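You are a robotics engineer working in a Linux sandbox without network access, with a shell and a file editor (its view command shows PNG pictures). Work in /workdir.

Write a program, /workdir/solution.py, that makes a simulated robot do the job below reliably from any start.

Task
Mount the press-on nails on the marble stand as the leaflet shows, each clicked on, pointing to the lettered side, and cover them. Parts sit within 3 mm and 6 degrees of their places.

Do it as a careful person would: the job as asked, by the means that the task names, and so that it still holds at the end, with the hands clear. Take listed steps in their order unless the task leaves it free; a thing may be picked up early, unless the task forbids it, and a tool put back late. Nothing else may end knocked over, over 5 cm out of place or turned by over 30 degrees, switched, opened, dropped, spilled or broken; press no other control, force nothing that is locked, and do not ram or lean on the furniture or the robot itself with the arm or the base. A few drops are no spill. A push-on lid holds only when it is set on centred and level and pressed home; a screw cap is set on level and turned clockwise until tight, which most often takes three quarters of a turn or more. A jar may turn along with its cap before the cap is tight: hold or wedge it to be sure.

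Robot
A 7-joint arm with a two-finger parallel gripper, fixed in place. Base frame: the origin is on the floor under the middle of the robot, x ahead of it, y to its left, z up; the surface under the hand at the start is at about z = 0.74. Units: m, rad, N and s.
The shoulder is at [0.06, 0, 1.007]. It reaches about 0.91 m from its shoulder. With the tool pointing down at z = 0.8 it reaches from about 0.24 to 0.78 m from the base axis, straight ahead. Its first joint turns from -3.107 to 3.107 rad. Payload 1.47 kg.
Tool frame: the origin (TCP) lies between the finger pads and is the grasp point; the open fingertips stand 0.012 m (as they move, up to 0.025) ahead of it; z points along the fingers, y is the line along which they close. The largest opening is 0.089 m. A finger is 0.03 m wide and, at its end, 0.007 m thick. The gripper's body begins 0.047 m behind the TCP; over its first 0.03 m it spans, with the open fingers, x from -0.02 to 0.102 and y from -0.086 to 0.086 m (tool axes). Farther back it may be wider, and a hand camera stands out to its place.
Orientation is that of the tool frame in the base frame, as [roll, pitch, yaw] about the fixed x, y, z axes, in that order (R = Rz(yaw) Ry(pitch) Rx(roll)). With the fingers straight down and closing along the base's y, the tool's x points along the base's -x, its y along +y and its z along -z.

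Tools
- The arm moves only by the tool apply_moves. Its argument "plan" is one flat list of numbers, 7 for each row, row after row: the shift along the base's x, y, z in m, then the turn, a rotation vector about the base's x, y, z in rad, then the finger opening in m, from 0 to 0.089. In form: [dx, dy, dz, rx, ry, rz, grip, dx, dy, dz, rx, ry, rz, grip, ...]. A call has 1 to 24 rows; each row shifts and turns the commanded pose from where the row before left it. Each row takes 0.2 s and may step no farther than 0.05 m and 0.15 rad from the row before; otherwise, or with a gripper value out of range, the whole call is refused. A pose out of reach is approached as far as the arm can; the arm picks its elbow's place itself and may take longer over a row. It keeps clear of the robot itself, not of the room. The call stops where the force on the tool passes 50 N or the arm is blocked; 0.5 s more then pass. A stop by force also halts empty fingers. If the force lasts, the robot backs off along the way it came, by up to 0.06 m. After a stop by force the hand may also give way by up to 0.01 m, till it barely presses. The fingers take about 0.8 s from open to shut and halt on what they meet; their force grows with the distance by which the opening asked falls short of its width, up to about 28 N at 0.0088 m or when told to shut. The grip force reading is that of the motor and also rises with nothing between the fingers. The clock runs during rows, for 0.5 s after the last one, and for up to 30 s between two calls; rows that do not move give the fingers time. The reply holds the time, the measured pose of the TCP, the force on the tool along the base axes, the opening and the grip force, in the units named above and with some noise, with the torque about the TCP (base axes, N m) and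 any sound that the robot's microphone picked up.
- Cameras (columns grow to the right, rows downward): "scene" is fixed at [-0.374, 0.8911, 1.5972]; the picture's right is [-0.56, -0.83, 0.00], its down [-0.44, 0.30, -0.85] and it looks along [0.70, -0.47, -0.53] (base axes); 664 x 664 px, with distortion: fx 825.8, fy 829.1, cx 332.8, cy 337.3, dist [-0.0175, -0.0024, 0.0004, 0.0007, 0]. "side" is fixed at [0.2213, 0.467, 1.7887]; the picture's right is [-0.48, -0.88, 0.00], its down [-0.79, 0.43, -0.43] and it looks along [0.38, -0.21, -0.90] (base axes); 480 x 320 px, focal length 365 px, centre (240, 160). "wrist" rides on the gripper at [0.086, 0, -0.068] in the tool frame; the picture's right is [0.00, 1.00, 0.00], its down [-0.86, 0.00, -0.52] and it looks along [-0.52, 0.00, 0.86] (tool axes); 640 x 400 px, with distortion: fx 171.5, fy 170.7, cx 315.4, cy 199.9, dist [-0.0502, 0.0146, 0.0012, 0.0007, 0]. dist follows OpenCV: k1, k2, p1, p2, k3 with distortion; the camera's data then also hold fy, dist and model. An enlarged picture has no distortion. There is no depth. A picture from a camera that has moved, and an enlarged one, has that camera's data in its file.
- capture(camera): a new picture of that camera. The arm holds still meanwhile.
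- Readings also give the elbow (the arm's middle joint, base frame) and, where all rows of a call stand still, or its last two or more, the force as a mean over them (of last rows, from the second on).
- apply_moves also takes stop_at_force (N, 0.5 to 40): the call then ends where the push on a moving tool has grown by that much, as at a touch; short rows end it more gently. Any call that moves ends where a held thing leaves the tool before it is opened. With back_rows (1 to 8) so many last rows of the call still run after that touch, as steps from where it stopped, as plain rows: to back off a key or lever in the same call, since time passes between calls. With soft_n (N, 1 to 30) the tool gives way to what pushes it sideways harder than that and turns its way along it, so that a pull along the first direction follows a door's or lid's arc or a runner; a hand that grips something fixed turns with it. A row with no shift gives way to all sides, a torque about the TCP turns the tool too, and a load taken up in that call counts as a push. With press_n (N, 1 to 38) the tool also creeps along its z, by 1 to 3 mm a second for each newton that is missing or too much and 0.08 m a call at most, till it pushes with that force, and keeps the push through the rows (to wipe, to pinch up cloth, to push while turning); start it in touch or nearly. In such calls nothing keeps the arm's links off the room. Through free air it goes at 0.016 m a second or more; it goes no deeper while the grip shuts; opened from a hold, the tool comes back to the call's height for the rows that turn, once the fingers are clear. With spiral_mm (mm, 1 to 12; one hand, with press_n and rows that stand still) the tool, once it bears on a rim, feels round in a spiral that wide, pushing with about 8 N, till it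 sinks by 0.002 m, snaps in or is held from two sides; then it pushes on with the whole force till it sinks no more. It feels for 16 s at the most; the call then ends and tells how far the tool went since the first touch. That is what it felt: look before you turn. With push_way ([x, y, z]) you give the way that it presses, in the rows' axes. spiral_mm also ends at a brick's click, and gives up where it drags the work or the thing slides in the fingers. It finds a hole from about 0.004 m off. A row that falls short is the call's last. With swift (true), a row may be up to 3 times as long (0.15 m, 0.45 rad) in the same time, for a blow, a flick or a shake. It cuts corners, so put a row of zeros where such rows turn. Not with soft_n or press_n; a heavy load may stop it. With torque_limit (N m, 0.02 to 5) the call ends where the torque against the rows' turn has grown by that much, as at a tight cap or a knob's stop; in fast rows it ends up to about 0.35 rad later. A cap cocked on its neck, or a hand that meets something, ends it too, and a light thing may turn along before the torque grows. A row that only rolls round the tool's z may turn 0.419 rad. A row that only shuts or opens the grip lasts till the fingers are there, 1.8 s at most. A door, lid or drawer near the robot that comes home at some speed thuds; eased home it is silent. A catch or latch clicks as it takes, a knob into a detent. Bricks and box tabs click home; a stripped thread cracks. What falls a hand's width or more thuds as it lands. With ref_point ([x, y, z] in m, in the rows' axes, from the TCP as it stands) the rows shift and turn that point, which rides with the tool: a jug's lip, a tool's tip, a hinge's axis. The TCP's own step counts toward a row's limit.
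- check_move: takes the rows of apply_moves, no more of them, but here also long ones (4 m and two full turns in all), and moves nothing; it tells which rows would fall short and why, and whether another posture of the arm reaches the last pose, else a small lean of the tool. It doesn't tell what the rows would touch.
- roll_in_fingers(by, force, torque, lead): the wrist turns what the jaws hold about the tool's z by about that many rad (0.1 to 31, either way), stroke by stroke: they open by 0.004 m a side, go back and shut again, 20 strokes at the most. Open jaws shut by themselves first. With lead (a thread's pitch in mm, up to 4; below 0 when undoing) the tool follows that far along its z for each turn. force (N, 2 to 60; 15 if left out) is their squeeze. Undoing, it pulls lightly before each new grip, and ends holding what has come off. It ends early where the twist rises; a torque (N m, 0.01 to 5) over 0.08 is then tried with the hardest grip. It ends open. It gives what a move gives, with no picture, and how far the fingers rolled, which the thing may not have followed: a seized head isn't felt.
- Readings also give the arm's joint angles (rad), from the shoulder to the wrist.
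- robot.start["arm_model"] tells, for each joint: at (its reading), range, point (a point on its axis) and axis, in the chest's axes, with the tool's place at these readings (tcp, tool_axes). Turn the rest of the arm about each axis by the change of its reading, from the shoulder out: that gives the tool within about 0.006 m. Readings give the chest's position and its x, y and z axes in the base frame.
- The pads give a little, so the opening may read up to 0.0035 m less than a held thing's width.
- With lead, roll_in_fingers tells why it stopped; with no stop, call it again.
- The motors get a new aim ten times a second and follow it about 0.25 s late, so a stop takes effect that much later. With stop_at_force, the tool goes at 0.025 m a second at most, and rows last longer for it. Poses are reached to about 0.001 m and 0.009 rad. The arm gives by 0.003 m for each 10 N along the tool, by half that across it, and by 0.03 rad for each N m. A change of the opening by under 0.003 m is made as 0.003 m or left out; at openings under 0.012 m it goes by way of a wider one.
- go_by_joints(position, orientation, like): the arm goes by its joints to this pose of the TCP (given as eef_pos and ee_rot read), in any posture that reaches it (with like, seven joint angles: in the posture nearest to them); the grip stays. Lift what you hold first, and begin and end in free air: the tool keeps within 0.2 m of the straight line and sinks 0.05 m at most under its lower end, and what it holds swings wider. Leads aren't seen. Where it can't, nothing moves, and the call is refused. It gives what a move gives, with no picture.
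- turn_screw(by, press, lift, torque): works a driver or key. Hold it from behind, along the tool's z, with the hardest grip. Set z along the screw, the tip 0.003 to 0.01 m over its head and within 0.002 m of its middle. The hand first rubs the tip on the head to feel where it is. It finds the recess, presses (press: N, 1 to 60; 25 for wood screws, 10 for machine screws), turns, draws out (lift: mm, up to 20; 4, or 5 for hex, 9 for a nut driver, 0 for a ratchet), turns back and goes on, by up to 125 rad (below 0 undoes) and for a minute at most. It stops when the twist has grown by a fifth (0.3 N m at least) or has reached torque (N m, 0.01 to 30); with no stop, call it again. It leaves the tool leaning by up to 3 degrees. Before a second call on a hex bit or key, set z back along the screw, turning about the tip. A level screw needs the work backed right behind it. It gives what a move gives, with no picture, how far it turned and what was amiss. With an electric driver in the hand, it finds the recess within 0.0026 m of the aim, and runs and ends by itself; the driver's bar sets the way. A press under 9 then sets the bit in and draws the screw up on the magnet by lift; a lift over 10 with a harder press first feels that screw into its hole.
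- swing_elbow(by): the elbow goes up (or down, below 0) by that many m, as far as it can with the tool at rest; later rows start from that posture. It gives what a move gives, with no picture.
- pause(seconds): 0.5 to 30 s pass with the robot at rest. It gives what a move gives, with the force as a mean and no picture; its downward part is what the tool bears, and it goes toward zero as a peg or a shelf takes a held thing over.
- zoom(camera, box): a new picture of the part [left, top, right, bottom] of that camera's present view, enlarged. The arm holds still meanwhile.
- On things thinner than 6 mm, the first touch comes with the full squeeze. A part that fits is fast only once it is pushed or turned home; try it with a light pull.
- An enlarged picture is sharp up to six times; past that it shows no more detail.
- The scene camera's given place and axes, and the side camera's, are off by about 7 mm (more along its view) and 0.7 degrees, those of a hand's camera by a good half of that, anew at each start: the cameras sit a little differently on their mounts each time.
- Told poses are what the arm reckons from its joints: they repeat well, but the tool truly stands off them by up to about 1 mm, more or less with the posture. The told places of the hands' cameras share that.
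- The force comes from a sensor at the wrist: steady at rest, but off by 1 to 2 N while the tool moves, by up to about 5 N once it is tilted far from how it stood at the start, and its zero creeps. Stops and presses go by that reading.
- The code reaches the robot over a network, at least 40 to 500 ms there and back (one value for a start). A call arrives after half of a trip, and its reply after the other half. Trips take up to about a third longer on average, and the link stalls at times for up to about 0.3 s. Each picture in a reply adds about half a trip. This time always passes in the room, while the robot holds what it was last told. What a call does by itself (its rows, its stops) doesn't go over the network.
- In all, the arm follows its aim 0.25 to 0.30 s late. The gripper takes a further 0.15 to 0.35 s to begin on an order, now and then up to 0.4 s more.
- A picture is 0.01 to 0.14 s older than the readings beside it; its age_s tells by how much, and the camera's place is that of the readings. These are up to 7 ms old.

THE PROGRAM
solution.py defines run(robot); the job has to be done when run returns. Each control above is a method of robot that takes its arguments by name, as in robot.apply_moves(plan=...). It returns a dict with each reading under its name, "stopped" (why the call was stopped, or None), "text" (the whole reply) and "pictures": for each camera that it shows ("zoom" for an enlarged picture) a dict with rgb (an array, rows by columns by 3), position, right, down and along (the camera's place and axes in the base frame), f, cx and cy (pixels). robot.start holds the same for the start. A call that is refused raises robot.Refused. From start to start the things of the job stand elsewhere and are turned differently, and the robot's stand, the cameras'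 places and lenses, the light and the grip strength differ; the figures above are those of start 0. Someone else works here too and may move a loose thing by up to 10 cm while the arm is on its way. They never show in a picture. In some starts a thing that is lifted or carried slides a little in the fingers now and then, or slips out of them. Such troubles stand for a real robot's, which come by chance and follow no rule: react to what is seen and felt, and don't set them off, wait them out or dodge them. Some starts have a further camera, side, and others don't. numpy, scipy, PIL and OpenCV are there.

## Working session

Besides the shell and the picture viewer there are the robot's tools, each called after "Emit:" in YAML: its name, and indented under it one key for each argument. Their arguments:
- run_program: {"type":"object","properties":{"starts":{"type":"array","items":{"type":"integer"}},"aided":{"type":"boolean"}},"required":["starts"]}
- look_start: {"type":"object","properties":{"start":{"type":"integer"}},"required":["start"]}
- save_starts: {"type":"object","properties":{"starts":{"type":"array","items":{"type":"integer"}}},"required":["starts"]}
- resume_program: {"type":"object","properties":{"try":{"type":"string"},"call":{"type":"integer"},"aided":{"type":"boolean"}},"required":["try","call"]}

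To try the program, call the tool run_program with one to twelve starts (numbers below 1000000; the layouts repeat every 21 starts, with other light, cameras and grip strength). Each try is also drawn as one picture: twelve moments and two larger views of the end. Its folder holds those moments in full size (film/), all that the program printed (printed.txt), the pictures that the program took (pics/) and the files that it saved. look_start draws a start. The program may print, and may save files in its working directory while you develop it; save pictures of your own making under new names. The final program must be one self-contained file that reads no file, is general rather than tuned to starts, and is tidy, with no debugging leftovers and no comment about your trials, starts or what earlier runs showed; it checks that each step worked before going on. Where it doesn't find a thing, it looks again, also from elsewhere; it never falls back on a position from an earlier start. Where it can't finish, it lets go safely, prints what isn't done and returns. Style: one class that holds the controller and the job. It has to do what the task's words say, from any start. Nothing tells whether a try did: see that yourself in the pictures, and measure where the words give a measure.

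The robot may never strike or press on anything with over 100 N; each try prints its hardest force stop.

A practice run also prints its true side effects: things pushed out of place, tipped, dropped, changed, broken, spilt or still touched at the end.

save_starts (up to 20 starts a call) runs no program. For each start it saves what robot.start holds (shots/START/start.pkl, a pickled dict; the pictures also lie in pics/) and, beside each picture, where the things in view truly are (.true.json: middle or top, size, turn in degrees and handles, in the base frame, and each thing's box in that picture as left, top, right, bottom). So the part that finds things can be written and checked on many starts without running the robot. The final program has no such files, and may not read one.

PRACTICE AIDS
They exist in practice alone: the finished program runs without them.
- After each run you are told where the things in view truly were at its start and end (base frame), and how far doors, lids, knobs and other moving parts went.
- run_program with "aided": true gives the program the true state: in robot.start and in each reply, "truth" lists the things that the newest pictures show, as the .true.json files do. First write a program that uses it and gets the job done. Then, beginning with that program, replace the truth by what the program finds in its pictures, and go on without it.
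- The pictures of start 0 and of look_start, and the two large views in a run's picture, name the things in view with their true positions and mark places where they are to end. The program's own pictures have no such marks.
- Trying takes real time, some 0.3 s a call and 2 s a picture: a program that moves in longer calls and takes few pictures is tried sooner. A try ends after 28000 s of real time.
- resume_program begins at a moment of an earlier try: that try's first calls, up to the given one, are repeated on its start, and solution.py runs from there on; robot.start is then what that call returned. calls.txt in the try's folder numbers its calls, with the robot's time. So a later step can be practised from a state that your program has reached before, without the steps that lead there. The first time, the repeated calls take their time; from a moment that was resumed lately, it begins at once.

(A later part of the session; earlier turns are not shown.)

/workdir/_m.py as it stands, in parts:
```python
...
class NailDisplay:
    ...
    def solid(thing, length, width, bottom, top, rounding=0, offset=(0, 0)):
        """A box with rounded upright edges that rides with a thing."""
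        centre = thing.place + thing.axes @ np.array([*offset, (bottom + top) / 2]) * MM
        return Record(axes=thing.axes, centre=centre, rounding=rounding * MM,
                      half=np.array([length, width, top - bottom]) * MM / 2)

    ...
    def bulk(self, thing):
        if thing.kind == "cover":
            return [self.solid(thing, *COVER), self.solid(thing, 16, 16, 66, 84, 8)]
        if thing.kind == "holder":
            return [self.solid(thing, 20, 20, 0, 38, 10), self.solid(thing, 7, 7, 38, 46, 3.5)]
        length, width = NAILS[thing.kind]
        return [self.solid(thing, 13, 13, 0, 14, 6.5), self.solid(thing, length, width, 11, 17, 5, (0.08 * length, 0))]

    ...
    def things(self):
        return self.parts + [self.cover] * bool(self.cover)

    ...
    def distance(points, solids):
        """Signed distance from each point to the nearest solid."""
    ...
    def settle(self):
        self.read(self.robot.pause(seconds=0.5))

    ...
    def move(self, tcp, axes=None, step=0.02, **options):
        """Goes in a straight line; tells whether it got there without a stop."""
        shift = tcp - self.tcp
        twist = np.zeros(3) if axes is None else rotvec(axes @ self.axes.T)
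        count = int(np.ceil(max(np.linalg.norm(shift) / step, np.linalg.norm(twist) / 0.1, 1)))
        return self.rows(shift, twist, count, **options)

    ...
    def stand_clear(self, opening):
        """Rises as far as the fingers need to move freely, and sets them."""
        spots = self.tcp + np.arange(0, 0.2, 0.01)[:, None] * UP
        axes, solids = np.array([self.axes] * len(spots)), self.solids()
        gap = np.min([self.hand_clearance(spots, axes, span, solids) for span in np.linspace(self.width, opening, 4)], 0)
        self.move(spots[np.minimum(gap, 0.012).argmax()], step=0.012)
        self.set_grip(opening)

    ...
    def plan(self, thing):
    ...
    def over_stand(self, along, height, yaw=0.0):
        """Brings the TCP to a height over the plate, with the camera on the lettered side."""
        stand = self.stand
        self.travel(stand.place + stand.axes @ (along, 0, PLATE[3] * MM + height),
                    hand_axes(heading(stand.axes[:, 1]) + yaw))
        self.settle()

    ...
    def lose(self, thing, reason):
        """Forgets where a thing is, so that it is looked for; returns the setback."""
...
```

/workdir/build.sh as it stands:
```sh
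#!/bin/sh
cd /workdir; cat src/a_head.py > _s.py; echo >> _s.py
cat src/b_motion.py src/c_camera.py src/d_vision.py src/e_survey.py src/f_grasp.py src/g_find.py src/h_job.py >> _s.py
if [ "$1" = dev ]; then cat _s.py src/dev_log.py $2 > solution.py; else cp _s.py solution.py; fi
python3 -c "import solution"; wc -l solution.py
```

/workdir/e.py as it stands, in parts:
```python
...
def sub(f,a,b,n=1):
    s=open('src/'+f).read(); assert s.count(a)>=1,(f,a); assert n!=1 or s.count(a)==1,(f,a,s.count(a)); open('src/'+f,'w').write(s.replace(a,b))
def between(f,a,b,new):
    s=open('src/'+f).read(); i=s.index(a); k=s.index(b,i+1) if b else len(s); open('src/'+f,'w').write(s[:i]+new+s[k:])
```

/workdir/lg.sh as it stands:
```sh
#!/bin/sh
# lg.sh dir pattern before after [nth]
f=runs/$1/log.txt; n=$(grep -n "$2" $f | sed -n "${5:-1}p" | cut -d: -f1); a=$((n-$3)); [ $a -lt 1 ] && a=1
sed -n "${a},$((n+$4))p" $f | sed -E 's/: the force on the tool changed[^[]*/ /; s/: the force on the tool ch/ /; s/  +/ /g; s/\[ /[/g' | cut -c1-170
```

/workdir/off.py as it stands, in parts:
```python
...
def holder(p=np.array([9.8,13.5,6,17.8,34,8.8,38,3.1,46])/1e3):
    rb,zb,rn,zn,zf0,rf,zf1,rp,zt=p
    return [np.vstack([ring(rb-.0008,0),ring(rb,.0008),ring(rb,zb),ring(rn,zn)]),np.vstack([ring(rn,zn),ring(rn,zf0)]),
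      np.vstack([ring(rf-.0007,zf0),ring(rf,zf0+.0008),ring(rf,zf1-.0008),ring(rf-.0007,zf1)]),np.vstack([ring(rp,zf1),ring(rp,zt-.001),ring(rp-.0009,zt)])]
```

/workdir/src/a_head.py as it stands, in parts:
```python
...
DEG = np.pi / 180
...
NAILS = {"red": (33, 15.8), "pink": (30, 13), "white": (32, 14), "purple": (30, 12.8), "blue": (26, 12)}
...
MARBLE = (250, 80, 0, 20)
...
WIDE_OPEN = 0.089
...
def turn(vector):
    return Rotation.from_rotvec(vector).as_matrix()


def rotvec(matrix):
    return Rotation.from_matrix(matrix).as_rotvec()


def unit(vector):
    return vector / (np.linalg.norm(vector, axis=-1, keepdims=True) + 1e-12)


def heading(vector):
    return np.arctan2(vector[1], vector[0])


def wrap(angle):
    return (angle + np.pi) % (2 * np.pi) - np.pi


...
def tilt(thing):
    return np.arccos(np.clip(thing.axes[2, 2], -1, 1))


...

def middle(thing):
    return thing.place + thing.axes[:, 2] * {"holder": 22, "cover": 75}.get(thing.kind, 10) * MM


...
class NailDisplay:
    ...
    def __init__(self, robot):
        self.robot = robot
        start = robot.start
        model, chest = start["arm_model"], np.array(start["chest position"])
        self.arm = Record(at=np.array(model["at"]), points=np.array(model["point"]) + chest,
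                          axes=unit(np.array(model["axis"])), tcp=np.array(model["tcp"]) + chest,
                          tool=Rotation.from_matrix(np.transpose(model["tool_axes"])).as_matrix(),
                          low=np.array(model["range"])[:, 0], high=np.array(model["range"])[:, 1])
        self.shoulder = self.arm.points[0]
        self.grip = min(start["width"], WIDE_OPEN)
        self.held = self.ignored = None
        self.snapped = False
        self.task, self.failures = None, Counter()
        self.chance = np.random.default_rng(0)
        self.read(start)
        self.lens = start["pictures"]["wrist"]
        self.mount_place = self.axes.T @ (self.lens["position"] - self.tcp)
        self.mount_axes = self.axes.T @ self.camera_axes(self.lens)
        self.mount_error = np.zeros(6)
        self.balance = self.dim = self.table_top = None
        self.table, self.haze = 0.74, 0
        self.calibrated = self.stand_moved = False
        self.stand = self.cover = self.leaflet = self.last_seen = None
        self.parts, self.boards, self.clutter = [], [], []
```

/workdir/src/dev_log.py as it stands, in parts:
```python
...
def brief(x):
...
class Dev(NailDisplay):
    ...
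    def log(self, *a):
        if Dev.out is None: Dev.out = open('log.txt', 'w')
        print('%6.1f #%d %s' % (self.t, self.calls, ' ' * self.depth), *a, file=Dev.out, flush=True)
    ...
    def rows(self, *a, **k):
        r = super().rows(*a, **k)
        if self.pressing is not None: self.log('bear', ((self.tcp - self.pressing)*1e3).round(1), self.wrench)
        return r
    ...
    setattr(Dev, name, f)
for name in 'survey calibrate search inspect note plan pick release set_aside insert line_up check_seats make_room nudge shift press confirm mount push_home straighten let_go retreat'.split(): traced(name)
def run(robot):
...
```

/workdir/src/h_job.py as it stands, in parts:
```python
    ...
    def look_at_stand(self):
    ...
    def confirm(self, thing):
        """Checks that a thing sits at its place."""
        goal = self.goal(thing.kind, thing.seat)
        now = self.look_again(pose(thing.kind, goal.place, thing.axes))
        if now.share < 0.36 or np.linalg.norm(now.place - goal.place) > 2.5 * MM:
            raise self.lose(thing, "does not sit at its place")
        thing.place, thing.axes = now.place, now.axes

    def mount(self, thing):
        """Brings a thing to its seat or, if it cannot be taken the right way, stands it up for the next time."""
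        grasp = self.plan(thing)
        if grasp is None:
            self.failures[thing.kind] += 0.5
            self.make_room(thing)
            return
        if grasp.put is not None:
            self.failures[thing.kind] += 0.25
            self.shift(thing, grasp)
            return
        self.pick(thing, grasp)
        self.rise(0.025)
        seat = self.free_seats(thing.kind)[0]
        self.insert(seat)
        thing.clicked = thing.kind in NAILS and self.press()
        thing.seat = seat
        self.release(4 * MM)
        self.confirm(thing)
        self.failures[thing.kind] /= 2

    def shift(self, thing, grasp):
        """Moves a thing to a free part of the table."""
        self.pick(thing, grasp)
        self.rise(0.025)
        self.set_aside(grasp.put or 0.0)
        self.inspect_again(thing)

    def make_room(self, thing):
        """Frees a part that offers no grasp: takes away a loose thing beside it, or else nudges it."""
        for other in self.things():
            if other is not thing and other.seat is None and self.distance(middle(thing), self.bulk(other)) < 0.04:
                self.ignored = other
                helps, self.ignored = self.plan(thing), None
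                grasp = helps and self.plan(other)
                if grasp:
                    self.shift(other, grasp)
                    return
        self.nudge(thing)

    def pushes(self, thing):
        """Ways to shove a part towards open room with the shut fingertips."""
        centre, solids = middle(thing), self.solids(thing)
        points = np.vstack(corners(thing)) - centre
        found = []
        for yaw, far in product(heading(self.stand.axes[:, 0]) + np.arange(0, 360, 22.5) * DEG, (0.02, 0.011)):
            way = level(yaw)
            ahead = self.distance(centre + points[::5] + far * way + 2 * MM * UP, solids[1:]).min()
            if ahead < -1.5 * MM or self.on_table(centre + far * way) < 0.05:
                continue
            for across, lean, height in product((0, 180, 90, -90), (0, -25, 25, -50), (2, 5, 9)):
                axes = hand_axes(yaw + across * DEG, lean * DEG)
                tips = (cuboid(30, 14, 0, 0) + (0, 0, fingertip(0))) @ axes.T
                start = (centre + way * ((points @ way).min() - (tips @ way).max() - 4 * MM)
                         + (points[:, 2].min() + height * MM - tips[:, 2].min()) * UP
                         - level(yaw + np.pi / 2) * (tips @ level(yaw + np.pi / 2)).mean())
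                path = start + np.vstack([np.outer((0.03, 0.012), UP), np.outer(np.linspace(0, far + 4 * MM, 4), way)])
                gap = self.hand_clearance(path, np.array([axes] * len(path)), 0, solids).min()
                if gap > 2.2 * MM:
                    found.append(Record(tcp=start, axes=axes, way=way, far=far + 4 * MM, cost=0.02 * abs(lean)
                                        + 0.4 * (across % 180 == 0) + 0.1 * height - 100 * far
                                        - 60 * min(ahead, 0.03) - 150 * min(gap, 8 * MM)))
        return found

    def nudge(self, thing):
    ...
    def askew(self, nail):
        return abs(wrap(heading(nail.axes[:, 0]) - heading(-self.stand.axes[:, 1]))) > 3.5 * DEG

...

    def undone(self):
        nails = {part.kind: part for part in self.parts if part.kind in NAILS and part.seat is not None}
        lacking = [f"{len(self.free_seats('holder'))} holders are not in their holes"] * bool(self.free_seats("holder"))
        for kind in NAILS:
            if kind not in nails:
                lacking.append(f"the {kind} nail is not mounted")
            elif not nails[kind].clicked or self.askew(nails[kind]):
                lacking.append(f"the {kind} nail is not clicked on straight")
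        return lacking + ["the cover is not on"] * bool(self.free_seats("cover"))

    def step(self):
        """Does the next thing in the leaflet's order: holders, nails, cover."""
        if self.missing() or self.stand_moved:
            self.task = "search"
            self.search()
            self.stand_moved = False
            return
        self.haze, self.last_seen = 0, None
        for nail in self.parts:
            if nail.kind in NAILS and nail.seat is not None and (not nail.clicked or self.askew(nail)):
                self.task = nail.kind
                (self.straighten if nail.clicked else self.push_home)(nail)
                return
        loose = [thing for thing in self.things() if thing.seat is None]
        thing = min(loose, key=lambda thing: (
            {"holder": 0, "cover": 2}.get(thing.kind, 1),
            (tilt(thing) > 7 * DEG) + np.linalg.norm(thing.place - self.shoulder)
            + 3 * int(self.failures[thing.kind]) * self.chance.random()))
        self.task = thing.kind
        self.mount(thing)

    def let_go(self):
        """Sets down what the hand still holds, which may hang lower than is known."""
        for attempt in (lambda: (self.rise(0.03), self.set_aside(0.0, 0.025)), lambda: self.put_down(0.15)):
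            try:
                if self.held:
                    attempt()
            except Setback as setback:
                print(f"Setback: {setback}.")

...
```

```bash
cd /workdir && grep -c straighten runs/01[89]*/log.txt | grep -v ":0"; f=$(grep -l straighten runs/01[89]*/log.txt | head -1 | cut -d/ -f2); ./lg.sh $f straighten 2 24 | grep -v "! None"
```

```text
runs/019_start12/log.txt:1
1507.8 #1014 recognise [v134] <blue [551.7 -19.8 798.1] rpy[-0. 0. -179.3] s0.80> d [0.02 -0.03 -0. ] dyaw -4.2
1507.8 #1014 refit v134 <blue [551.7 -19.8 798.1] rpy[-0. 0. -179.2] s0.81> d [0.02 -0.03 0. ] [0. 0. -4.1]
1507.8 #1014 straighten <blue [551.7 -19.8 798.1] rpy[-0. 0. -179.2] s0.85 seat2>
1507.8 #1014 pick <blue [551.7 -19.8 798.1] rpy[-0. 0. -179.2] s0.85 seat2> grasp(w12.5 o24.5 tcp[551.7 -19.8 826.1] lean-0 putNone c1.1)
1515.7 #1021 recognise [v135] <blue [551.9 -20.2 798.1] rpy[-0. 0. -179.] s0.77> d [0.26 -0.35 -0. ] dyaw 0.2
1515.7 #1021 refit v135 <blue [551.9 -20.2 798.1] rpy[-0. 0. -178.9] s0.78> d [0.26 -0.35 0. ] [-0. 0. 0.2]
1518.8 #1023 reach 3s [551.9 -20.2 850. ] err [-0.23 -0.51 0. ] [0.03 -0.06 -0.16]
1521.7 #1025 reach 3s [551.9 -20.2 831.1] err [0.17 0.09 -0.31] [0.03 -0.06 -0.16]
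1524.9 #1027 feel_down 4.7 False [0.1 0.2 -4.6] [0.3 -0.2 0.2]
1526.3 #1028 hold [0.33 0.02 28.14] w12.5 <blue [551.9 -19.9 798.1] rpy[-0. 0. -178.9] s0.85 seat2>
1526.3 #1029 refit v136 <blue [552.2 -19.5 798.1] rpy[-0. -0.6 -178.4] s0.63> d [0.3 0.42 0. ] [-0. 0.6 0.5]
1526.3 #1029 refit v136 <blue [553. -19.5 797.4] rpy[-0. 0.3 -178.6] s0.61> d [1.02 0.41 -0.69] [0. -0.3 0.3]
1526.3 #1029 hold [0.02 0.43 28.14] w12.5 <blue [552.2 -19.5 798.1] rpy[-0. -0.6 -178.4] s0.85 seat2>
1529.2 #1031 reach 3s [551.9 -19.9 826.2] err [-0.33 0.12 0. ] [-0.16 0.01 -0.49]
1529.2 #1031 release 0.004
1533.5 #1034 confirm <blue [551.9 -19.4 798.1] rpy[0.2 -0. -175.5] s0.85 seat2>
1533.5 #1035 recognise [v137] <blue [551.9 -20. 798.1] rpy[0.2 -0. -176.3] s0.76> d [0.26 -0.2 0. ] dyaw -0.7
1533.5 #1035 refit v137 <blue [551.9 -20. 798.1] rpy[0.2 -0. -176.3] s0.80> d [0.24 -0.19 0. ] [0. 0. -0.8]
1533.5 #1035 mount <pink [633.3 -178.5 754.2] rpy[-138.1 -1.6 -172.8] s0.86>
1533.5 #1035 plan <pink [633.3 -178.5 754.2] rpy[-138.1 -1.6 -172.8] s0.86>
1533.5 #1035 -> grasp(w30.0 o42.0 tcp[633.1 -198.8 765.9] lean-2 put-50 c6.8) cpu 1.0
1533.5 #1035 shift <pink [633.3 -178.5 754.2] rpy[-138.1 -1.6 -172.8] s0.86> grasp(w30.0 o42.0 tcp[633.1 -198.8 765.9] lean-2 put-50 c6.8)
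1533.5 #1035 pick <pink [633.3 -178.5 754.2] rpy[-138.1 -1.6 -172.8] s0.86> grasp(w30.0 o42.0 tcp[633.1 -198.8 765.9] lean-2 put-50 c6.8)
1545.7 #1043 recognise [v138] <pink [633.6 -179.1 753.4] rpy[-138.1 -1.6 -172.9] s0.88> d [0.28 -0.51 0. ] dyaw -0.2
1545.7 #1043 refit v138 <pink [633.5 -179.1 753.4] rpy[-138.1 -1.6 -172.9] s0.89> d [0.29 -0.51 0. ] [-0. 0. -0.2]
1548.7 #1045 reach 3s [633.3 -199.3 789.9] err [0.07 0.46 0.7 ] [-0.02 0.09 0.26]
1551.7 #1047 reach 3s [633.3 -199.3 770.1] err [-0.13 -0.44 0.18] [-0.02 0.09 -0.25]
```

```bash
cd /workdir && cat > y2.py <<'E'
from e import *
between('h_job.py','    def make_room(','    def pushes(','''    def make_room(self, thing):
        """Frees a part that offers no grasp: takes away a loose thing beside it, nudges it, or takes out a bare holder."""
        topped = [part.seat for part in self.parts if part.kind in NAILS]
        beside = [other for other in self.things() if other is not thing
                  and self.distance(middle(thing), self.bulk(other)) < 0.04
                  and (other.seat is None or other.seat not in topped and self.failures[thing.kind] > 2)]
        for other in sorted(beside, key=lambda other: other.seat is not None):
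            self.ignored = other
            helps, self.ignored = self.plan(thing), None
            grasp = helps and self.plan(other)
            if grasp:
                self.shift(other, grasp)
                return
        self.nudge(thing)

''')
sub('h_job.py','''        """Brings a thing to its seat or, if it cannot be taken the right way, stands it up for the next time."""
''','''        """Brings a thing to its seat or, if it cannot be taken the right way or is not due, stands it up elsewhere."""
''')
sub('h_job.py','''        if grasp.put is not None:
            self.failures[thing.kind] += 0.25''','''        if grasp.put is not None or any(rank(other) < rank(thing) for other in self.loose()):
            self.failures[thing.kind] += 0.25''')
between('h_job.py','        loose = [thing for thing in self.things()','    def let_go','''        over_marble = [self.solid(self.stand, *MARBLE[:2], 0, 200)]
        thing = min(self.loose(), key=lambda thing: (
            self.distance(middle(thing), over_marble) > 0, rank(thing),
            (tilt(thing) > 7 * DEG) + np.linalg.norm(thing.place - self.shoulder)
            + 3 * int(self.failures[thing.kind]) * self.chance.random()))
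        self.task = thing.kind
        if self.loose() == [self.cover] and not self.reviewed:
            self.review()
        else:
            self.reviewed = False
            self.mount(thing)

    def review(self):
        """Looks over all the nails once more before they are covered."""
        self.stand_clear(WIDE_OPEN)
        self.over_stand(0, 0.13)
        self.look_at_stand()
        for nail in [part for part in self.parts if part.kind in NAILS]:
            self.confirm(nail)
        self.reviewed = True

''')
sub('h_job.py','''    def undone(self):''','''    def loose(self):
        return [thing for thing in self.things() if thing.seat is None]

    def undone(self):''')
sub('h_job.py','''        return abs(wrap(heading(nail.axes[:, 0]) - heading(-self.stand.axes[:, 1]))) > 3.5 * DEG''','''        allowed = min(3.5 + 0.5 * self.failures[nail.kind], 5) * DEG
        return abs(wrap(heading(nail.axes[:, 0]) - heading(-self.stand.axes[:, 1]))) > allowed''')
sub('a_head.py','''def middle(thing):''','''def rank(thing):
    """The leaflet's order: holders, nails, cover."""
    return {"holder": 0, "cover": 2}.get(thing.kind, 1)


def middle(thing):''')
sub('a_head.py','self.calibrated = self.stand_moved = False','self.calibrated = self.stand_moved = self.reviewed = False')
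sub('h_job.py','''        """Does the next thing in the leaflet's order: holders, nails, cover."""''','''        """Does the next thing in the leaflet's order, but first takes off the stand what has fallen on it."""''')
sub('dev_log.py',"let_go retreat'","let_go retreat review'")
E
python3 y2.py; cat > src/x_chaos.py <<'E'

class Chaos(Dev):
    """Dev only: lets things fall at chosen moments."""
    fuse = None
    def hold(self, thing):
        new = self.held is None
        super().hold(thing)
        key = 'nail' if thing.kind in NAILS else thing.kind
        if new:
            self.fuse = None
            if self.drops[key] > 0 and thing.seat is None and self.rng.random() < self.odds[key]:
                self.fuse = int(self.rng.integers(*self.span[key])); self.key = key
    def hop(self, tcp, axes, joints):
        if self.held is None or self.fuse is None: return super().hop(tcp, axes, joints)
        self.fuse -= 1
        far = np.linalg.norm(tcp - self.tcp)
        if self.fuse > 0 or far < 0.03 and self.fuse > -1 or self.key == 'cover' and np.linalg.norm((tcp - self.tcp)[:2]) < .03: return super().hop(tcp, axes, joints)
        thing, self.fuse = self.held, None
        self.drops[self.key] -= 1
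        share = self.rng.uniform(.2, .9)
        self.move(self.tcp + share * (tcp - self.tcp), turn(share * rotvec(axes @ self.axes.T)) @ self.axes)
        self.log('CHAOS drop', brief(thing)); print('forced drop', thing.kind)
        self.held = None; self.grip = self.width + 0.012
        way = unit(tcp - self.tcp) * 0.02
        self.rows(way * 3, count=3); self.settle()
        raise self.lose(thing, 'was dropped on purpose')
def Dev_factory(robot):
    d = Chaos(robot)
    d.rng = np.random.default_rng(int(abs(robot.start['eef_pos'][0] * 1e6 + robot.start['eef_pos'][1] * 1e5)) + SEED)
    d.drops, d.odds, d.span = dict(DROPS), ODDS, SPAN
    return d
E
cat src/x_chaos.py > x_run.py; cat >> x_run.py <<'E'
SEED = 2
DROPS = dict(holder=1, nail=2, cover=1); ODDS = dict(holder=.25, nail=.3, cover=1); SPAN = dict(holder=(1, 4), nail=(1, 4), cover=(1, 2))
E
./build.sh dev x_run.py
```

```text
1877 solution.py
```

Emit:
run_program:
  starts: [7,12,1,4,9,14]
  aided: true

```text
start 7: the program ran to its end; ended at 2993 s after 2278 calls; force stops 1, the hardest at 50 N; side effects: none; picture: runs/020_start7/film.png
truly, at the start (base frame, m): marble nail stand middle [0.538, 0.142, 0.753], turned -96.0 degrees; nail tip holder middle [0.552, 0.556, 0.771], turned 85.0 degrees; nail tip holder middle [0.786, 0.409, 0.763], turned -114.0 degrees; nail tip holder middle [0.527, 0.478, 0.771], turned -82.0 degrees; nail tip holder middle [0.65, 0.363, 0.763], turned 42.0 degrees; nail tip holder middle [0.454, 0.474, 0.749], turned -81.0 degrees; clear dust cover middle [0.648, 0.176, 0.782], turned -93.0 degrees; red press-on nail middle [0.64, -0.221, 0.748], turned 2.0 degrees; pink press-on nail middle [0.58, -0.056, 0.754], turned -134.0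 degrees; white press-on nail middle [0.634, -0.328, 0.748], turned -44.0 degrees; purple press-on nail middle [0.538, -0.145, 0.756], turned -90.0 degrees; blue press-on nail middle [0.623, -0.188, 0.746], turned -112.0 degrees; tip holder board middle [0.537, 0.479, 0.744], turned -82.0 degrees
truly, at the end (base frame, m): marble nail stand middle [0.457, 0.192, 0.753], turned -101.0 degrees; nail tip holder middle [0.456, 0.192, 0.783], turned -131.0 degrees; nail tip holder middle [0.448, 0.149, 0.783], turned 128.0 degrees; nail tip holder middle [0.465, 0.236, 0.783], turned 176.0 degrees; nail tip holder middle [0.441, 0.106, 0.783], turned 78.0 degrees; nail tip holder middle [0.473, 0.278, 0.783], turned 162.0 degrees; clear dust cover middle [0.562, 0.173, 0.796], turned -67.0 degrees; red press-on nail middle [0.47, 0.279, 0.807], turned -100.0 degrees; pink press-on nail middle [0.462, 0.236, 0.807], turned -101.0 degrees; white press-on nail middle [0.454, 0.193, 0.807], turned -101.0 degrees; purple press-on nail middle [0.445, 0.149, 0.807], turned -101.0 degrees; purple towel middle [0.891, -0.29, 0.763], its own corners [[0.895, -0.209, 0.743], [0.78, -0.307, 0.749], [0.991, -0.349, 0.743], [0.859, -0.216, 0.788]], 27% lying open; nail display leaflet middle [0.834, 0.12, 0.873], turned -99.0 degrees; nail tip board middle [0.55, -0.145, 0.747], turned -90.0 degrees
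truly, parts that move: noodle press thickness dial turns from 0 (shut) to 100 (open) degrees: 0 at the start, 0 to 0 on the way, 0 at the end
Setback: the stand was not felt.
forced drop holder
Setback: the holder was dropped on purpose.
Setback: the holder slipped out of the fingers.
Setback: the purple nail slipped out of the fingers.
forced drop white
Setback: the white nail was dropped on purpose.
Setback: the pink nail was not gripped well.
Setback: the blue nail was in the way of the fingers.
Setback: the white nail was not gripped well.
forced drop cover
Setback: the cover was dropped on purpose.
Setback: not found: cover.
Setback: not found: cover.
Setback: not found: cover.
Setback: not found: cover.
Setback: not found: cover.
Setback: not found: cover.
Setback: not found: cover.
Setback: not found: cover.
Not done: the cover is not on.
t 2993 calls 2259 pics 337 cpu 182

start 12: the program ran to its end; ended at 2727 s after 1783 calls; force stops 0; side effects: none; picture: runs/020_start12/film.png
truly, at the start (base frame, m): marble nail stand middle [0.545, 0.068, 0.753], turned -85.0 degrees; nail tip holder middle [0.529, 0.426, 0.771], turned 59.0 degrees; nail tip holder middle [0.723, 0.306, 0.763], turned 126.0 degrees; nail tip holder middle [0.54, 0.355, 0.771], turned -90.0 degrees; nail tip holder middle [0.65, 0.33, 0.763], turned -31.0 degrees; nail tip holder middle [0.665, 0.504, 0.763], turned -44.0 degrees; clear dust cover middle [0.64, 0.055, 0.782], turned -90.0 degrees; red press-on nail middle [0.702, -0.326, 0.748], turned -59.0 degrees; pink press-on nail middle [0.633, -0.184, 0.748], turned 98.0 degrees; white press-on nail middle [0.661, -0.403, 0.748], turned -178.0 degrees; purple press-on nail middle [0.538, -0.245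, 0.756], turned -90.0 degrees; blue press-on nail middle [0.559, -0.149, 0.754], turned -81.0 degrees; nail tip board middle [0.55, -0.245, 0.747], turned -90.0 degrees
truly, at the end (base frame, m): marble nail stand middle [0.471, 0.036, 0.753], turned -89.0 degrees; nail tip holder middle [0.473, -0.008, 0.783], turned -99.0 degrees; nail tip holder middle [0.471, 0.079, 0.783], turned 56.0 degrees; nail tip holder middle [0.473, -0.052, 0.783], turned -163.0 degrees; nail tip holder middle [0.472, 0.036, 0.783], turned -80.0 degrees; nail tip holder middle [0.47, 0.124, 0.783], turned -161.0 degrees; clear dust cover middle [0.64, 0.055, 0.782], turned -90.0 degrees; red press-on nail middle [0.468, 0.124, 0.807], turned -89.0 degrees; pink press-on nail middle [0.468, 0.079, 0.807], turned -89.0 degrees; white press-on nail middle [0.519, 0.012, 0.751], turned -159.0 degrees; purple press-on nail middle [0.47, -0.008, 0.807], turned -91.0 degrees; blue press-on nail middle [0.471, -0.052, 0.807], turned -88.0 degrees; nail tip board middle [0.55, -0.245, 0.747], turned -90.0 degrees; nail display leaflet middle [0.811, 0.03, 0.873], turned -98.0 degrees; tip holder board middle [0.55, 0.355, 0.744], turned -90.0 degrees
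Setback: the stand was not felt.
Setback: not found: holder, red, pink, white, purple, blue, cover.
Setback: not found: holder, red, pink, white, purple, blue, cover.
forced drop holder
Setback: the holder was dropped on purpose.
Setback: the holder slipped out of the fingers.
Setback: the holder slipped out of the fingers.
forced drop white
Setback: the white nail was dropped on purpose.
forced drop white
Setback: the white nail was dropped on purpose.
Setback: the white nail cannot be reached.
Setback: the white nail cannot be reached.
Not done: the white nail is not mounted; the cover is not on.
t 2727 calls 1768 pics 234 cpu 224

start 1: the program ran to its end; ended at 1762 s after 1406 calls; force stops 1, the hardest at 60 N; side effects: none; picture: runs/020_start1/film.png
truly, at the start (base frame, m): marble nail stand middle [0.552, 0.1, 0.753], turned -89.0 degrees; nail tip holder middle [0.46, 0.28, 0.763], turned 23.0 degrees; nail tip holder middle [0.483, 0.502, 0.749], turned -91.0 degrees; nail tip holder middle [0.553, 0.385, 0.771], turned -94.0 degrees; nail tip holder middle [0.732, 0.351, 0.763], turned -154.0 degrees; nail tip holder middle [0.477, 0.375, 0.749], turned -83.0 degrees; clear dust cover middle [0.64, 0.105, 0.782], turned -90.0 degrees; red press-on nail middle [0.599, -0.331, 0.756], turned -73.0 degrees; pink press-on nail middle [0.441, 0.094, 0.748], turned 116.0 degrees; white press-on nail middle [0.608, -0.277, 0.756], turned 176.0 degrees; purple press-on nail middle [0.554, -0.215, 0.756], turned -91.0 degrees; blue press-on nail middle [0.585, -0.176, 0.754], turned 13.0 degrees; tip holder board middle [0.563, 0.384, 0.744], turned -94.0 degrees
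truly, at the end (base frame, m): marble nail stand middle [0.552, 0.1, 0.753], turned -89.0 degrees; nail tip holder middle [0.553, 0.013, 0.783], turned 82.0 degrees; nail tip holder middle [0.549, 0.189, 0.783], turned -75.0 degrees; nail tip holder middle [0.552, 0.057, 0.783], turned -94.0 degrees; nail tip holder middle [0.551, 0.1, 0.783], turned 43.0 degrees; nail tip holder middle [0.551, 0.144, 0.783], turned 56.0 degrees; clear dust cover middle [0.552, 0.1, 0.802], turned 91.0 degrees; red press-on nail middle [0.547, 0.189, 0.807], turned -88.0 degrees; pink press-on nail middle [0.548, 0.144, 0.807], turned -89.0 degrees; white press-on nail middle [0.549, 0.1, 0.807], turned -89.0 degrees; purple press-on nail middle [0.55, 0.057, 0.807], turned -89.0 degrees; blue press-on nail middle [0.551, 0.013, 0.807], turned -88.0 degrees; nail display leaflet middle [0.838, 0.092, 0.873], turned -97.0 degrees; tip holder board middle [0.563, 0.384, 0.744], turned -94.0 degrees; nail tip board middle [0.566, -0.215, 0.747], turned -91.0 degrees
truly, parts that move: noodle press thickness dial turns from 0 (shut) to 100 (open) degrees: 0 at the start, 0 to 0 on the way, 0 at the end
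forced drop holder
Setback: the holder was dropped on purpose.
Setback: the holder is no longer where it was.
forced drop pink
Setback: the pink nail was dropped on purpose.
Setback: the cover slipped out of the fingers.
forced drop cover
Setback: the cover was dropped on purpose.
Setback: no clear route was found.
The nails are mounted and covered.
t 1762 calls 1397 pics 196 cpu 85

start 4: the program ran to its end; ended at 2300 s after 1863 calls; force stops 0; side effects: none; picture: runs/020_start4/film.png
truly, at the start (base frame, m): marble nail stand middle [0.593, 0.047, 0.753], turned -92.0 degrees; nail tip holder middle [0.622, 0.287, 0.771], turned 62.0 degrees; nail tip holder middle [0.448, 0.338, 0.763], turned 121.0 degrees; nail tip holder middle [0.585, 0.387, 0.771], turned -89.0 degrees; nail tip holder middle [0.698, 0.238, 0.763], turned -168.0 degrees; nail tip holder middle [0.779, 0.431, 0.763], turned 124.0 degrees; clear dust cover middle [0.708, 0.062, 0.782], turned -84.0 degrees; red press-on nail middle [0.741, -0.183, 0.748], turned 33.0 degrees; pink press-on nail middle [0.377, -0.142, 0.748], turned 150.0 degrees; white press-on nail middle [0.689, -0.344, 0.748], turned 142.0 degrees; purple press-on nail middle [0.586, -0.244, 0.756], turned -90.0 degrees; blue press-on nail middle [0.509, -0.029, 0.746], turned -34.0 degrees; tip holder board middle [0.595, 0.387, 0.744], turned -89.0 degrees
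truly, at the end (base frame, m): marble nail stand middle [0.593, 0.047, 0.753], turned -92.0 degrees; nail tip holder middle [0.592, 0.004, 0.783], turned 74.0 degrees; nail tip holder middle [0.59, -0.041, 0.783], turned 122.0 degrees; nail tip holder middle [0.593, 0.047, 0.783], turned -91.0 degrees; nail tip holder middle [0.594, 0.09, 0.783], turned -126.0 degrees; nail tip holder middle [0.596, 0.135, 0.783], turned 69.0 degrees; clear dust cover middle [0.757, 0.061, 0.768], turned -89.0 degrees; red press-on nail middle [0.594, 0.135, 0.807], turned -92.0 degrees; pink press-on nail middle [0.592, 0.09, 0.807], turned -93.0 degrees; white press-on nail middle [0.591, 0.047, 0.807], turned -92.0 degrees; purple press-on nail middle [0.59, 0.004, 0.807], turned -91.0 degrees; blue press-on nail middle [0.588, -0.041, 0.807], turned -90.0 degrees; tip holder board middle [0.595, 0.387, 0.744], turned -89.0 degrees
truly, parts that move: noodle press thickness dial turns from 0 (shut) to 100 (open) degrees: 0 at the start, 0 to 0 on the way, 0 at the end
forced drop holder
Setback: the holder was dropped on purpose.
Setback: the holder slipped out of the fingers.
Setback: the white nail slipped out of the fingers.
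forced drop pink
Setback: the pink nail was dropped on purpose.
forced drop blue
Setback: the blue nail was dropped on purpose.
Setback: the blue nail is no longer where it was.
Setback: the cover slipped out of the fingers.
forced drop cover
Setback: the cover was dropped on purpose.
Setback: not found: cover.
Setback: not found: cover.
Setback: not found: cover.
Setback: not found: cover.
Setback: not found: cover.
Setback: not found: cover.
Setback: not found: cover.
Setback: not found: cover.
Setback: not found: cover.
Not done: the cover is not on.
t 2300 calls 1855 pics 249 cpu 149

start 9: the program ran to its end; ended at 2943 s after 2525 calls; force stops 1, the hardest at 50 N; side effects: none; picture: runs/020_start9/film.png
truly, at the start (base frame, m): marble nail stand middle [0.54, -0.095, 0.753], turned -90.0 degrees; nail tip holder middle [0.63, 0.416, 0.763], turned 97.0 degrees; nail tip holder middle [0.543, 0.465, 0.763], turned 126.0 degrees; nail tip holder middle [0.526, 0.197, 0.771], turned -84.0 degrees; nail tip holder middle [0.724, 0.19, 0.763], turned 170.0 degrees; nail tip holder middle [0.589, 0.113, 0.771], turned -29.0 degrees; clear dust cover middle [0.629, -0.086, 0.782], turned -90.0 degrees; red press-on nail middle [0.693, -0.564, 0.748], turned -178.0 degrees; pink press-on nail middle [0.447, -0.043, 0.748], turned -72.0 degrees; white press-on nail middle [0.695, -0.387, 0.748], turned 119.0 degrees; purple press-on nail middle [0.538, -0.395, 0.756], turned -90.0 degrees; blue press-on nail middle [0.473, -0.368, 0.746], turned 100.0 degrees; nail tip board middle [0.55, -0.395, 0.747], turned -90.0 degrees; nail display leaflet middle [0.803, -0.113, 0.873], turned -96.0 degrees
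truly, at the end (base frame, m): marble nail stand middle [0.54, -0.095, 0.753], turned -90.0 degrees; nail tip holder middle [0.54, -0.051, 0.783], turned 11.0 degrees; nail tip holder middle [0.54, -0.183, 0.783], turned -174.0 degrees; nail tip holder middle [0.61, -0.094, 0.75], turned -35.0 degrees; nail tip holder middle [0.54, -0.095, 0.783], turned 99.0 degrees; nail tip holder middle [0.54, -0.139, 0.783], turned 169.0 degrees; clear dust cover middle [0.69, -0.083, 0.777], turned -97.0 degrees; red press-on nail middle [0.598, -0.115, 0.748], turned -54.0 degrees; pink press-on nail middle [0.538, -0.051, 0.807], turned -94.0 degrees; white press-on nail middle [0.537, -0.095, 0.807], turned -87.0 degrees; purple press-on nail middle [0.537, -0.139, 0.807], turned -96.0 degrees; blue press-on nail middle [0.538, -0.182, 0.807], turned -99.0 degrees; tip holder board middle [0.536, 0.198, 0.744], turned -84.0 degrees
forced drop holder
Setback: the holder was dropped on purpose.
forced drop purple
Setback: the purple nail was dropped on purpose.
forced drop red
Setback: the red nail was dropped on purpose.
Setback: the pink nail slipped out of the fingers.
Setback: the arm was held up on its way.
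Setback: the red nail was not gripped well.
Setback: the red nail slipped out of the fingers.
Setback: the red nail slipped out of the fingers.
forced drop cover
Setback: the cover was dropped on purpose.
Setback: not found: cover.
Setback: not found: cover.
Setback: not found: cover.
Setback: not found: cover.
Setback: not found: cover.
Setback: not found: cover.
Setback: not found: cover.
Setback: not found: cover.
Setback: not found: cover.
Not done: the cover is not on.
t 2943 calls 2501 pics 416 cpu 270

start 14: the program ran to its end; ended at 2648 s after 2046 calls; force stops 0; side effects: none; picture: runs/020_start14/film.png
truly, at the start (base frame, m): marble nail stand middle [0.521, 0.013, 0.753], turned -83.0 degrees; nail tip holder middle [0.575, 0.209, 0.771], turned 150.0 degrees; nail tip holder middle [0.357, 0.189, 0.763], turned -163.0 degrees; nail tip holder middle [0.54, 0.305, 0.771], turned -90.0 degrees; nail tip holder middle [0.614, 0.535, 0.763], turned -77.0 degrees; nail tip holder middle [0.634, 0.231, 0.763], turned -99.0 degrees; clear dust cover middle [0.644, -0.002, 0.782], turned -99.0 degrees; red press-on nail middle [0.74, -0.304, 0.748], turned -59.0 degrees; pink press-on nail middle [0.568, -0.337, 0.754], turned -73.0 degrees; white press-on nail middle [0.671, -0.289, 0.748], turned -79.0 degrees; purple press-on nail middle [0.538, -0.295, 0.756], turned -90.0 degrees; blue press-on nail middle [0.483, -0.184, 0.746], turned -74.0 degrees; tip holder board middle [0.55, 0.305, 0.744], turned -90.0 degrees; nail display leaflet middle [0.844, 0.035, 0.873], turned -78.0 degrees; nail tip board middle [0.55, -0.295, 0.747], turned -90.0 degrees
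truly, at the end (base frame, m): marble nail stand middle [0.521, 0.013, 0.753], turned -83.0 degrees; nail tip holder middle [0.526, -0.031, 0.783], turned 109.0 degrees; nail tip holder middle [0.532, -0.074, 0.783], turned 179.0 degrees; nail tip holder middle [0.52, 0.013, 0.783], turned -7.0 degrees; nail tip holder middle [0.515, 0.057, 0.783], turned -125.0 degrees; nail tip holder middle [0.51, 0.101, 0.783], turned -138.0 degrees; clear dust cover middle [0.644, 0.01, 0.768], turned -85.0 degrees; red press-on nail middle [0.507, 0.101, 0.807], turned -84.0 degrees; pink press-on nail middle [0.513, 0.057, 0.807], turned -83.0 degrees; white press-on nail middle [0.518, 0.013, 0.807], turned -83.0 degrees; purple towel middle [0.891, -0.44, 0.763], its own corners [[0.895, -0.359, 0.743], [0.78, -0.457, 0.749], [0.991, -0.499, 0.743], [0.859, -0.366, 0.788]], 27% lying open; nail tip board middle [0.55, -0.295, 0.747], turned -90.0 degrees
truly, parts that move: noodle press thickness dial turns from 0 (shut) to 100 (open) degrees: 0 at the start, 0 to 0 on the way, 0 at the end
forced drop holder
Setback: the holder was dropped on purpose.
forced drop red
Setback: the red nail was dropped on purpose.
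forced drop red
Setback: the red nail was dropped on purpose.
forced drop cover
Setback: the cover was dropped on purpose.
Setback: not found: cover.
Setback: not found: cover.
Setback: not found: cover.
Setback: the cover is no longer where it was.
Setback: not found: cover.
Setback: not found: cover.
Setback: not found: cover.
Setback: not found: cover.
Setback: not found: cover.
Setback: not found: cover.
Not done: the cover is not on.
t 2648 calls 2032 pics 324 cpu 192
```

```bash
cd /workdir; grep -n " ! " runs/020*/log.txt | grep -v "stopped in row [0-9]*: the force on the to" | grep -v "snap\|click" | sed -E 's/  +/ /g' | cut -c1-170 | head -40; grep -n "ERROR" runs/020*/log.txt | head
```

```text
runs/020_start1/log.txt:793:1459.2 #1140 ! None stopped in row 3: the held thing left [638. 105.6 858.1] [ 0.1 -0.4 -0.8] w0.0
runs/020_start12/log.txt:405:1204.0 #804 ! None the held thing left the tool; the comm [451.2 266.8 843.8] [ 1. -0.5 0.2] w0.0
runs/020_start12/log.txt:430:1251.5 #837 ! None the held thing left the tool; the comm [485.3 248.5 814.7] [-0.9 1.7 0.8] w0.0
runs/020_start12/log.txt:901:2313.5 #1552 ! thud [508.9 35.5 881.6] [ 0.5 -0.6 0. ] w25.4
runs/020_start14/log.txt:869:1706.9 #1293 ! thud [555.9 9.3 949.4] [ 0.5 -0.6 0.6] w28.1
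runs/020_start4/log.txt:277: 558.8 #445 ! None the held thing left the tool; the comm [694.4 325.2 834.2] [-1.9 0.2 -0.5] w0.0
runs/020_start4/log.txt:283: 559.2 #446 ! None stopped in row 1: the held thing left [694.4 324.8 834.5] [-1.9 0.4 -0.3] w0.0
runs/020_start4/log.txt:487: 925.2 #746 ! None the held thing left the tool; the comm [ 625.4 -260.5 837.4] [ 0.3 -0.8 0.4] w0.0
runs/020_start4/log.txt:922:1736.2 #1389 ! thud the held thing left the tool; the comm [707.7 62.6 950.4] [ 0.2 -0.4 0.1] w0.0
runs/020_start4/log.txt:962:1776.2 #1430 ! thud [632.1 46.1 949. ] [ 0.1 -0.5 -0.1] w28.0
runs/020_start7/log.txt:156: 421.7 #302 ! None the held thing left the tool; the comm [434.2 467.8 811.5] [0. 0.1 0.9] w0.0
runs/020_start7/log.txt:471:1047.6 #755 ! None stopped in row 1: the held thing left [ 536.9 -143.3 821.8] [ 0.2 -0.2 0.2] w0.0
runs/020_start9/log.txt:480: 933.5 #776 ! None the held thing left the tool; the comm [441.4 -28. 790.5] [ 0.4 -0.2 -0.2] w0.0
runs/020_start9/log.txt:886:1670.0 #1385 ! None the held thing left the tool; the comm [ 392.4 -117.2 813.6] [ 0.3 -0.3 -0.5] w0.0
```

```bash
cd /workdir && ls runs/020_start1 | grep -v "^v[0-9]" ; grep -v "^[0-9]* [0-9.]* s [a-z_]*$" runs/020_start1/calls.txt | grep -v "changed by\|grew" | head -8 | cut -c1-220; grep -v "^[0-9]* [0-9.]* s [a-z_]*$" runs/020_start1/calls.txt | sed -E 's/[0-9.]+/N/g' | sort | uniq -c | sort -rn | head -5 | cut -c1-200
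```

```text
calls.txt
film
film.png
log.txt
pics
printed.txt
solution.py
start.pkl
```

```bash
cd /workdir; ls; wc -l src/*.py; cat build.sh; cat x_run.py | tail -20
```

```text
_m.py
_s.py
build.sh
cal.pkl
crop.py
data.py
dbg.py
devlib.py
dump.py
e.py
e0.py
e1.py
f1.py
f2.py
f3.py
lg.sh
m.png
mk.sh
mont.py
off.py
p1.py
p2.py
p3.py
pics
res.pkl
runs
sb.sh
shots
solution.py
src
src_v0
src_v1
src_v2
src_v3
st.pkl
start0
t1.py
t10.py
t2.py
t3.py
t4.py
t5.py
t6.py
t7.py
t8.py
t9.py
u1.py
u10.py
u11.py
u2.py
u3.py
u4.py
u5.py
u6.py
u7.py
u8.py
u9.py
w1.py
w10.py
w2.py
w3.py
w4.py
w5.py
w6.py
w7.pkl
w7.py
w8.py
w9.py
x1.npy
x2.npy
x_run.py
y1.py
y2.py
y3.py
y4.py
y5.py
y6.pkl
y6.py
y7.py
y8.py
   236 src/a_head.py
   317 src/b_motion.py
    98 src/c_camera.py
   278 src/d_vision.py
    44 src/dev_collect.py
   102 src/dev_log.py
    81 src/e_survey.py
   140 src/f_grasp.py
   186 src/g_find.py
   405 src/h_job.py
    31 src/x_chaos.py
    18 src/x_comp.py
  1936 total
#!/bin/sh
cd /workdir; cat src/a_head.py > _s.py; echo >> _s.py
cat src/b_motion.py src/c_camera.py src/d_vision.py src/e_survey.py src/f_grasp.py src/g_find.py src/h_job.py >> _s.py
if [ "$1" = dev ]; then cat _s.py src/dev_log.py $2 > solution.py; else cp _s.py solution.py; fi
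python3 -c "import solution"; wc -l solution.py
        if self.held is None or self.fuse is None: return super().hop(tcp, axes, joints)
        self.fuse -= 1
        far = np.linalg.norm(tcp - self.tcp)
        if self.fuse > 0 or far < 0.03 and self.fuse > -1 or self.key == 'cover' and np.linalg.norm((tcp - self.tcp)[:2]) < .03: return super().hop(tcp, axes, joints)
        thing, self.fuse = self.held, None
        self.drops[self.key] -= 1
        share = self.rng.uniform(.2, .9)
        self.move(self.tcp + share * (tcp - self.tcp), turn(share * rotvec(axes @ self.axes.T)) @ self.axes)
        self.log('CHAOS drop', brief(thing)); print('forced drop', thing.kind)
        self.held = None; self.grip = self.width + 0.012
        way = unit(tcp - self.tcp) * 0.02
        self.rows(way * 3, count=3); self.settle()
        raise self.lose(thing, 'was dropped on purpose')
def Dev_factory(robot):
    d = Chaos(robot)
    d.rng = np.random.default_rng(int(abs(robot.start['eef_pos'][0] * 1e6 + robot.start['eef_pos'][1] * 1e5)) + SEED)
    d.drops, d.odds, d.span = dict(DROPS), ODDS, SPAN
    return d
SEED = 2
DROPS = dict(holder=1, nail=2, cover=1); ODDS = dict(holder=.25, nail=.3, cover=1); SPAN = dict(holder=(1, 4), nail=(1, 4), cover=(1, 2))
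```

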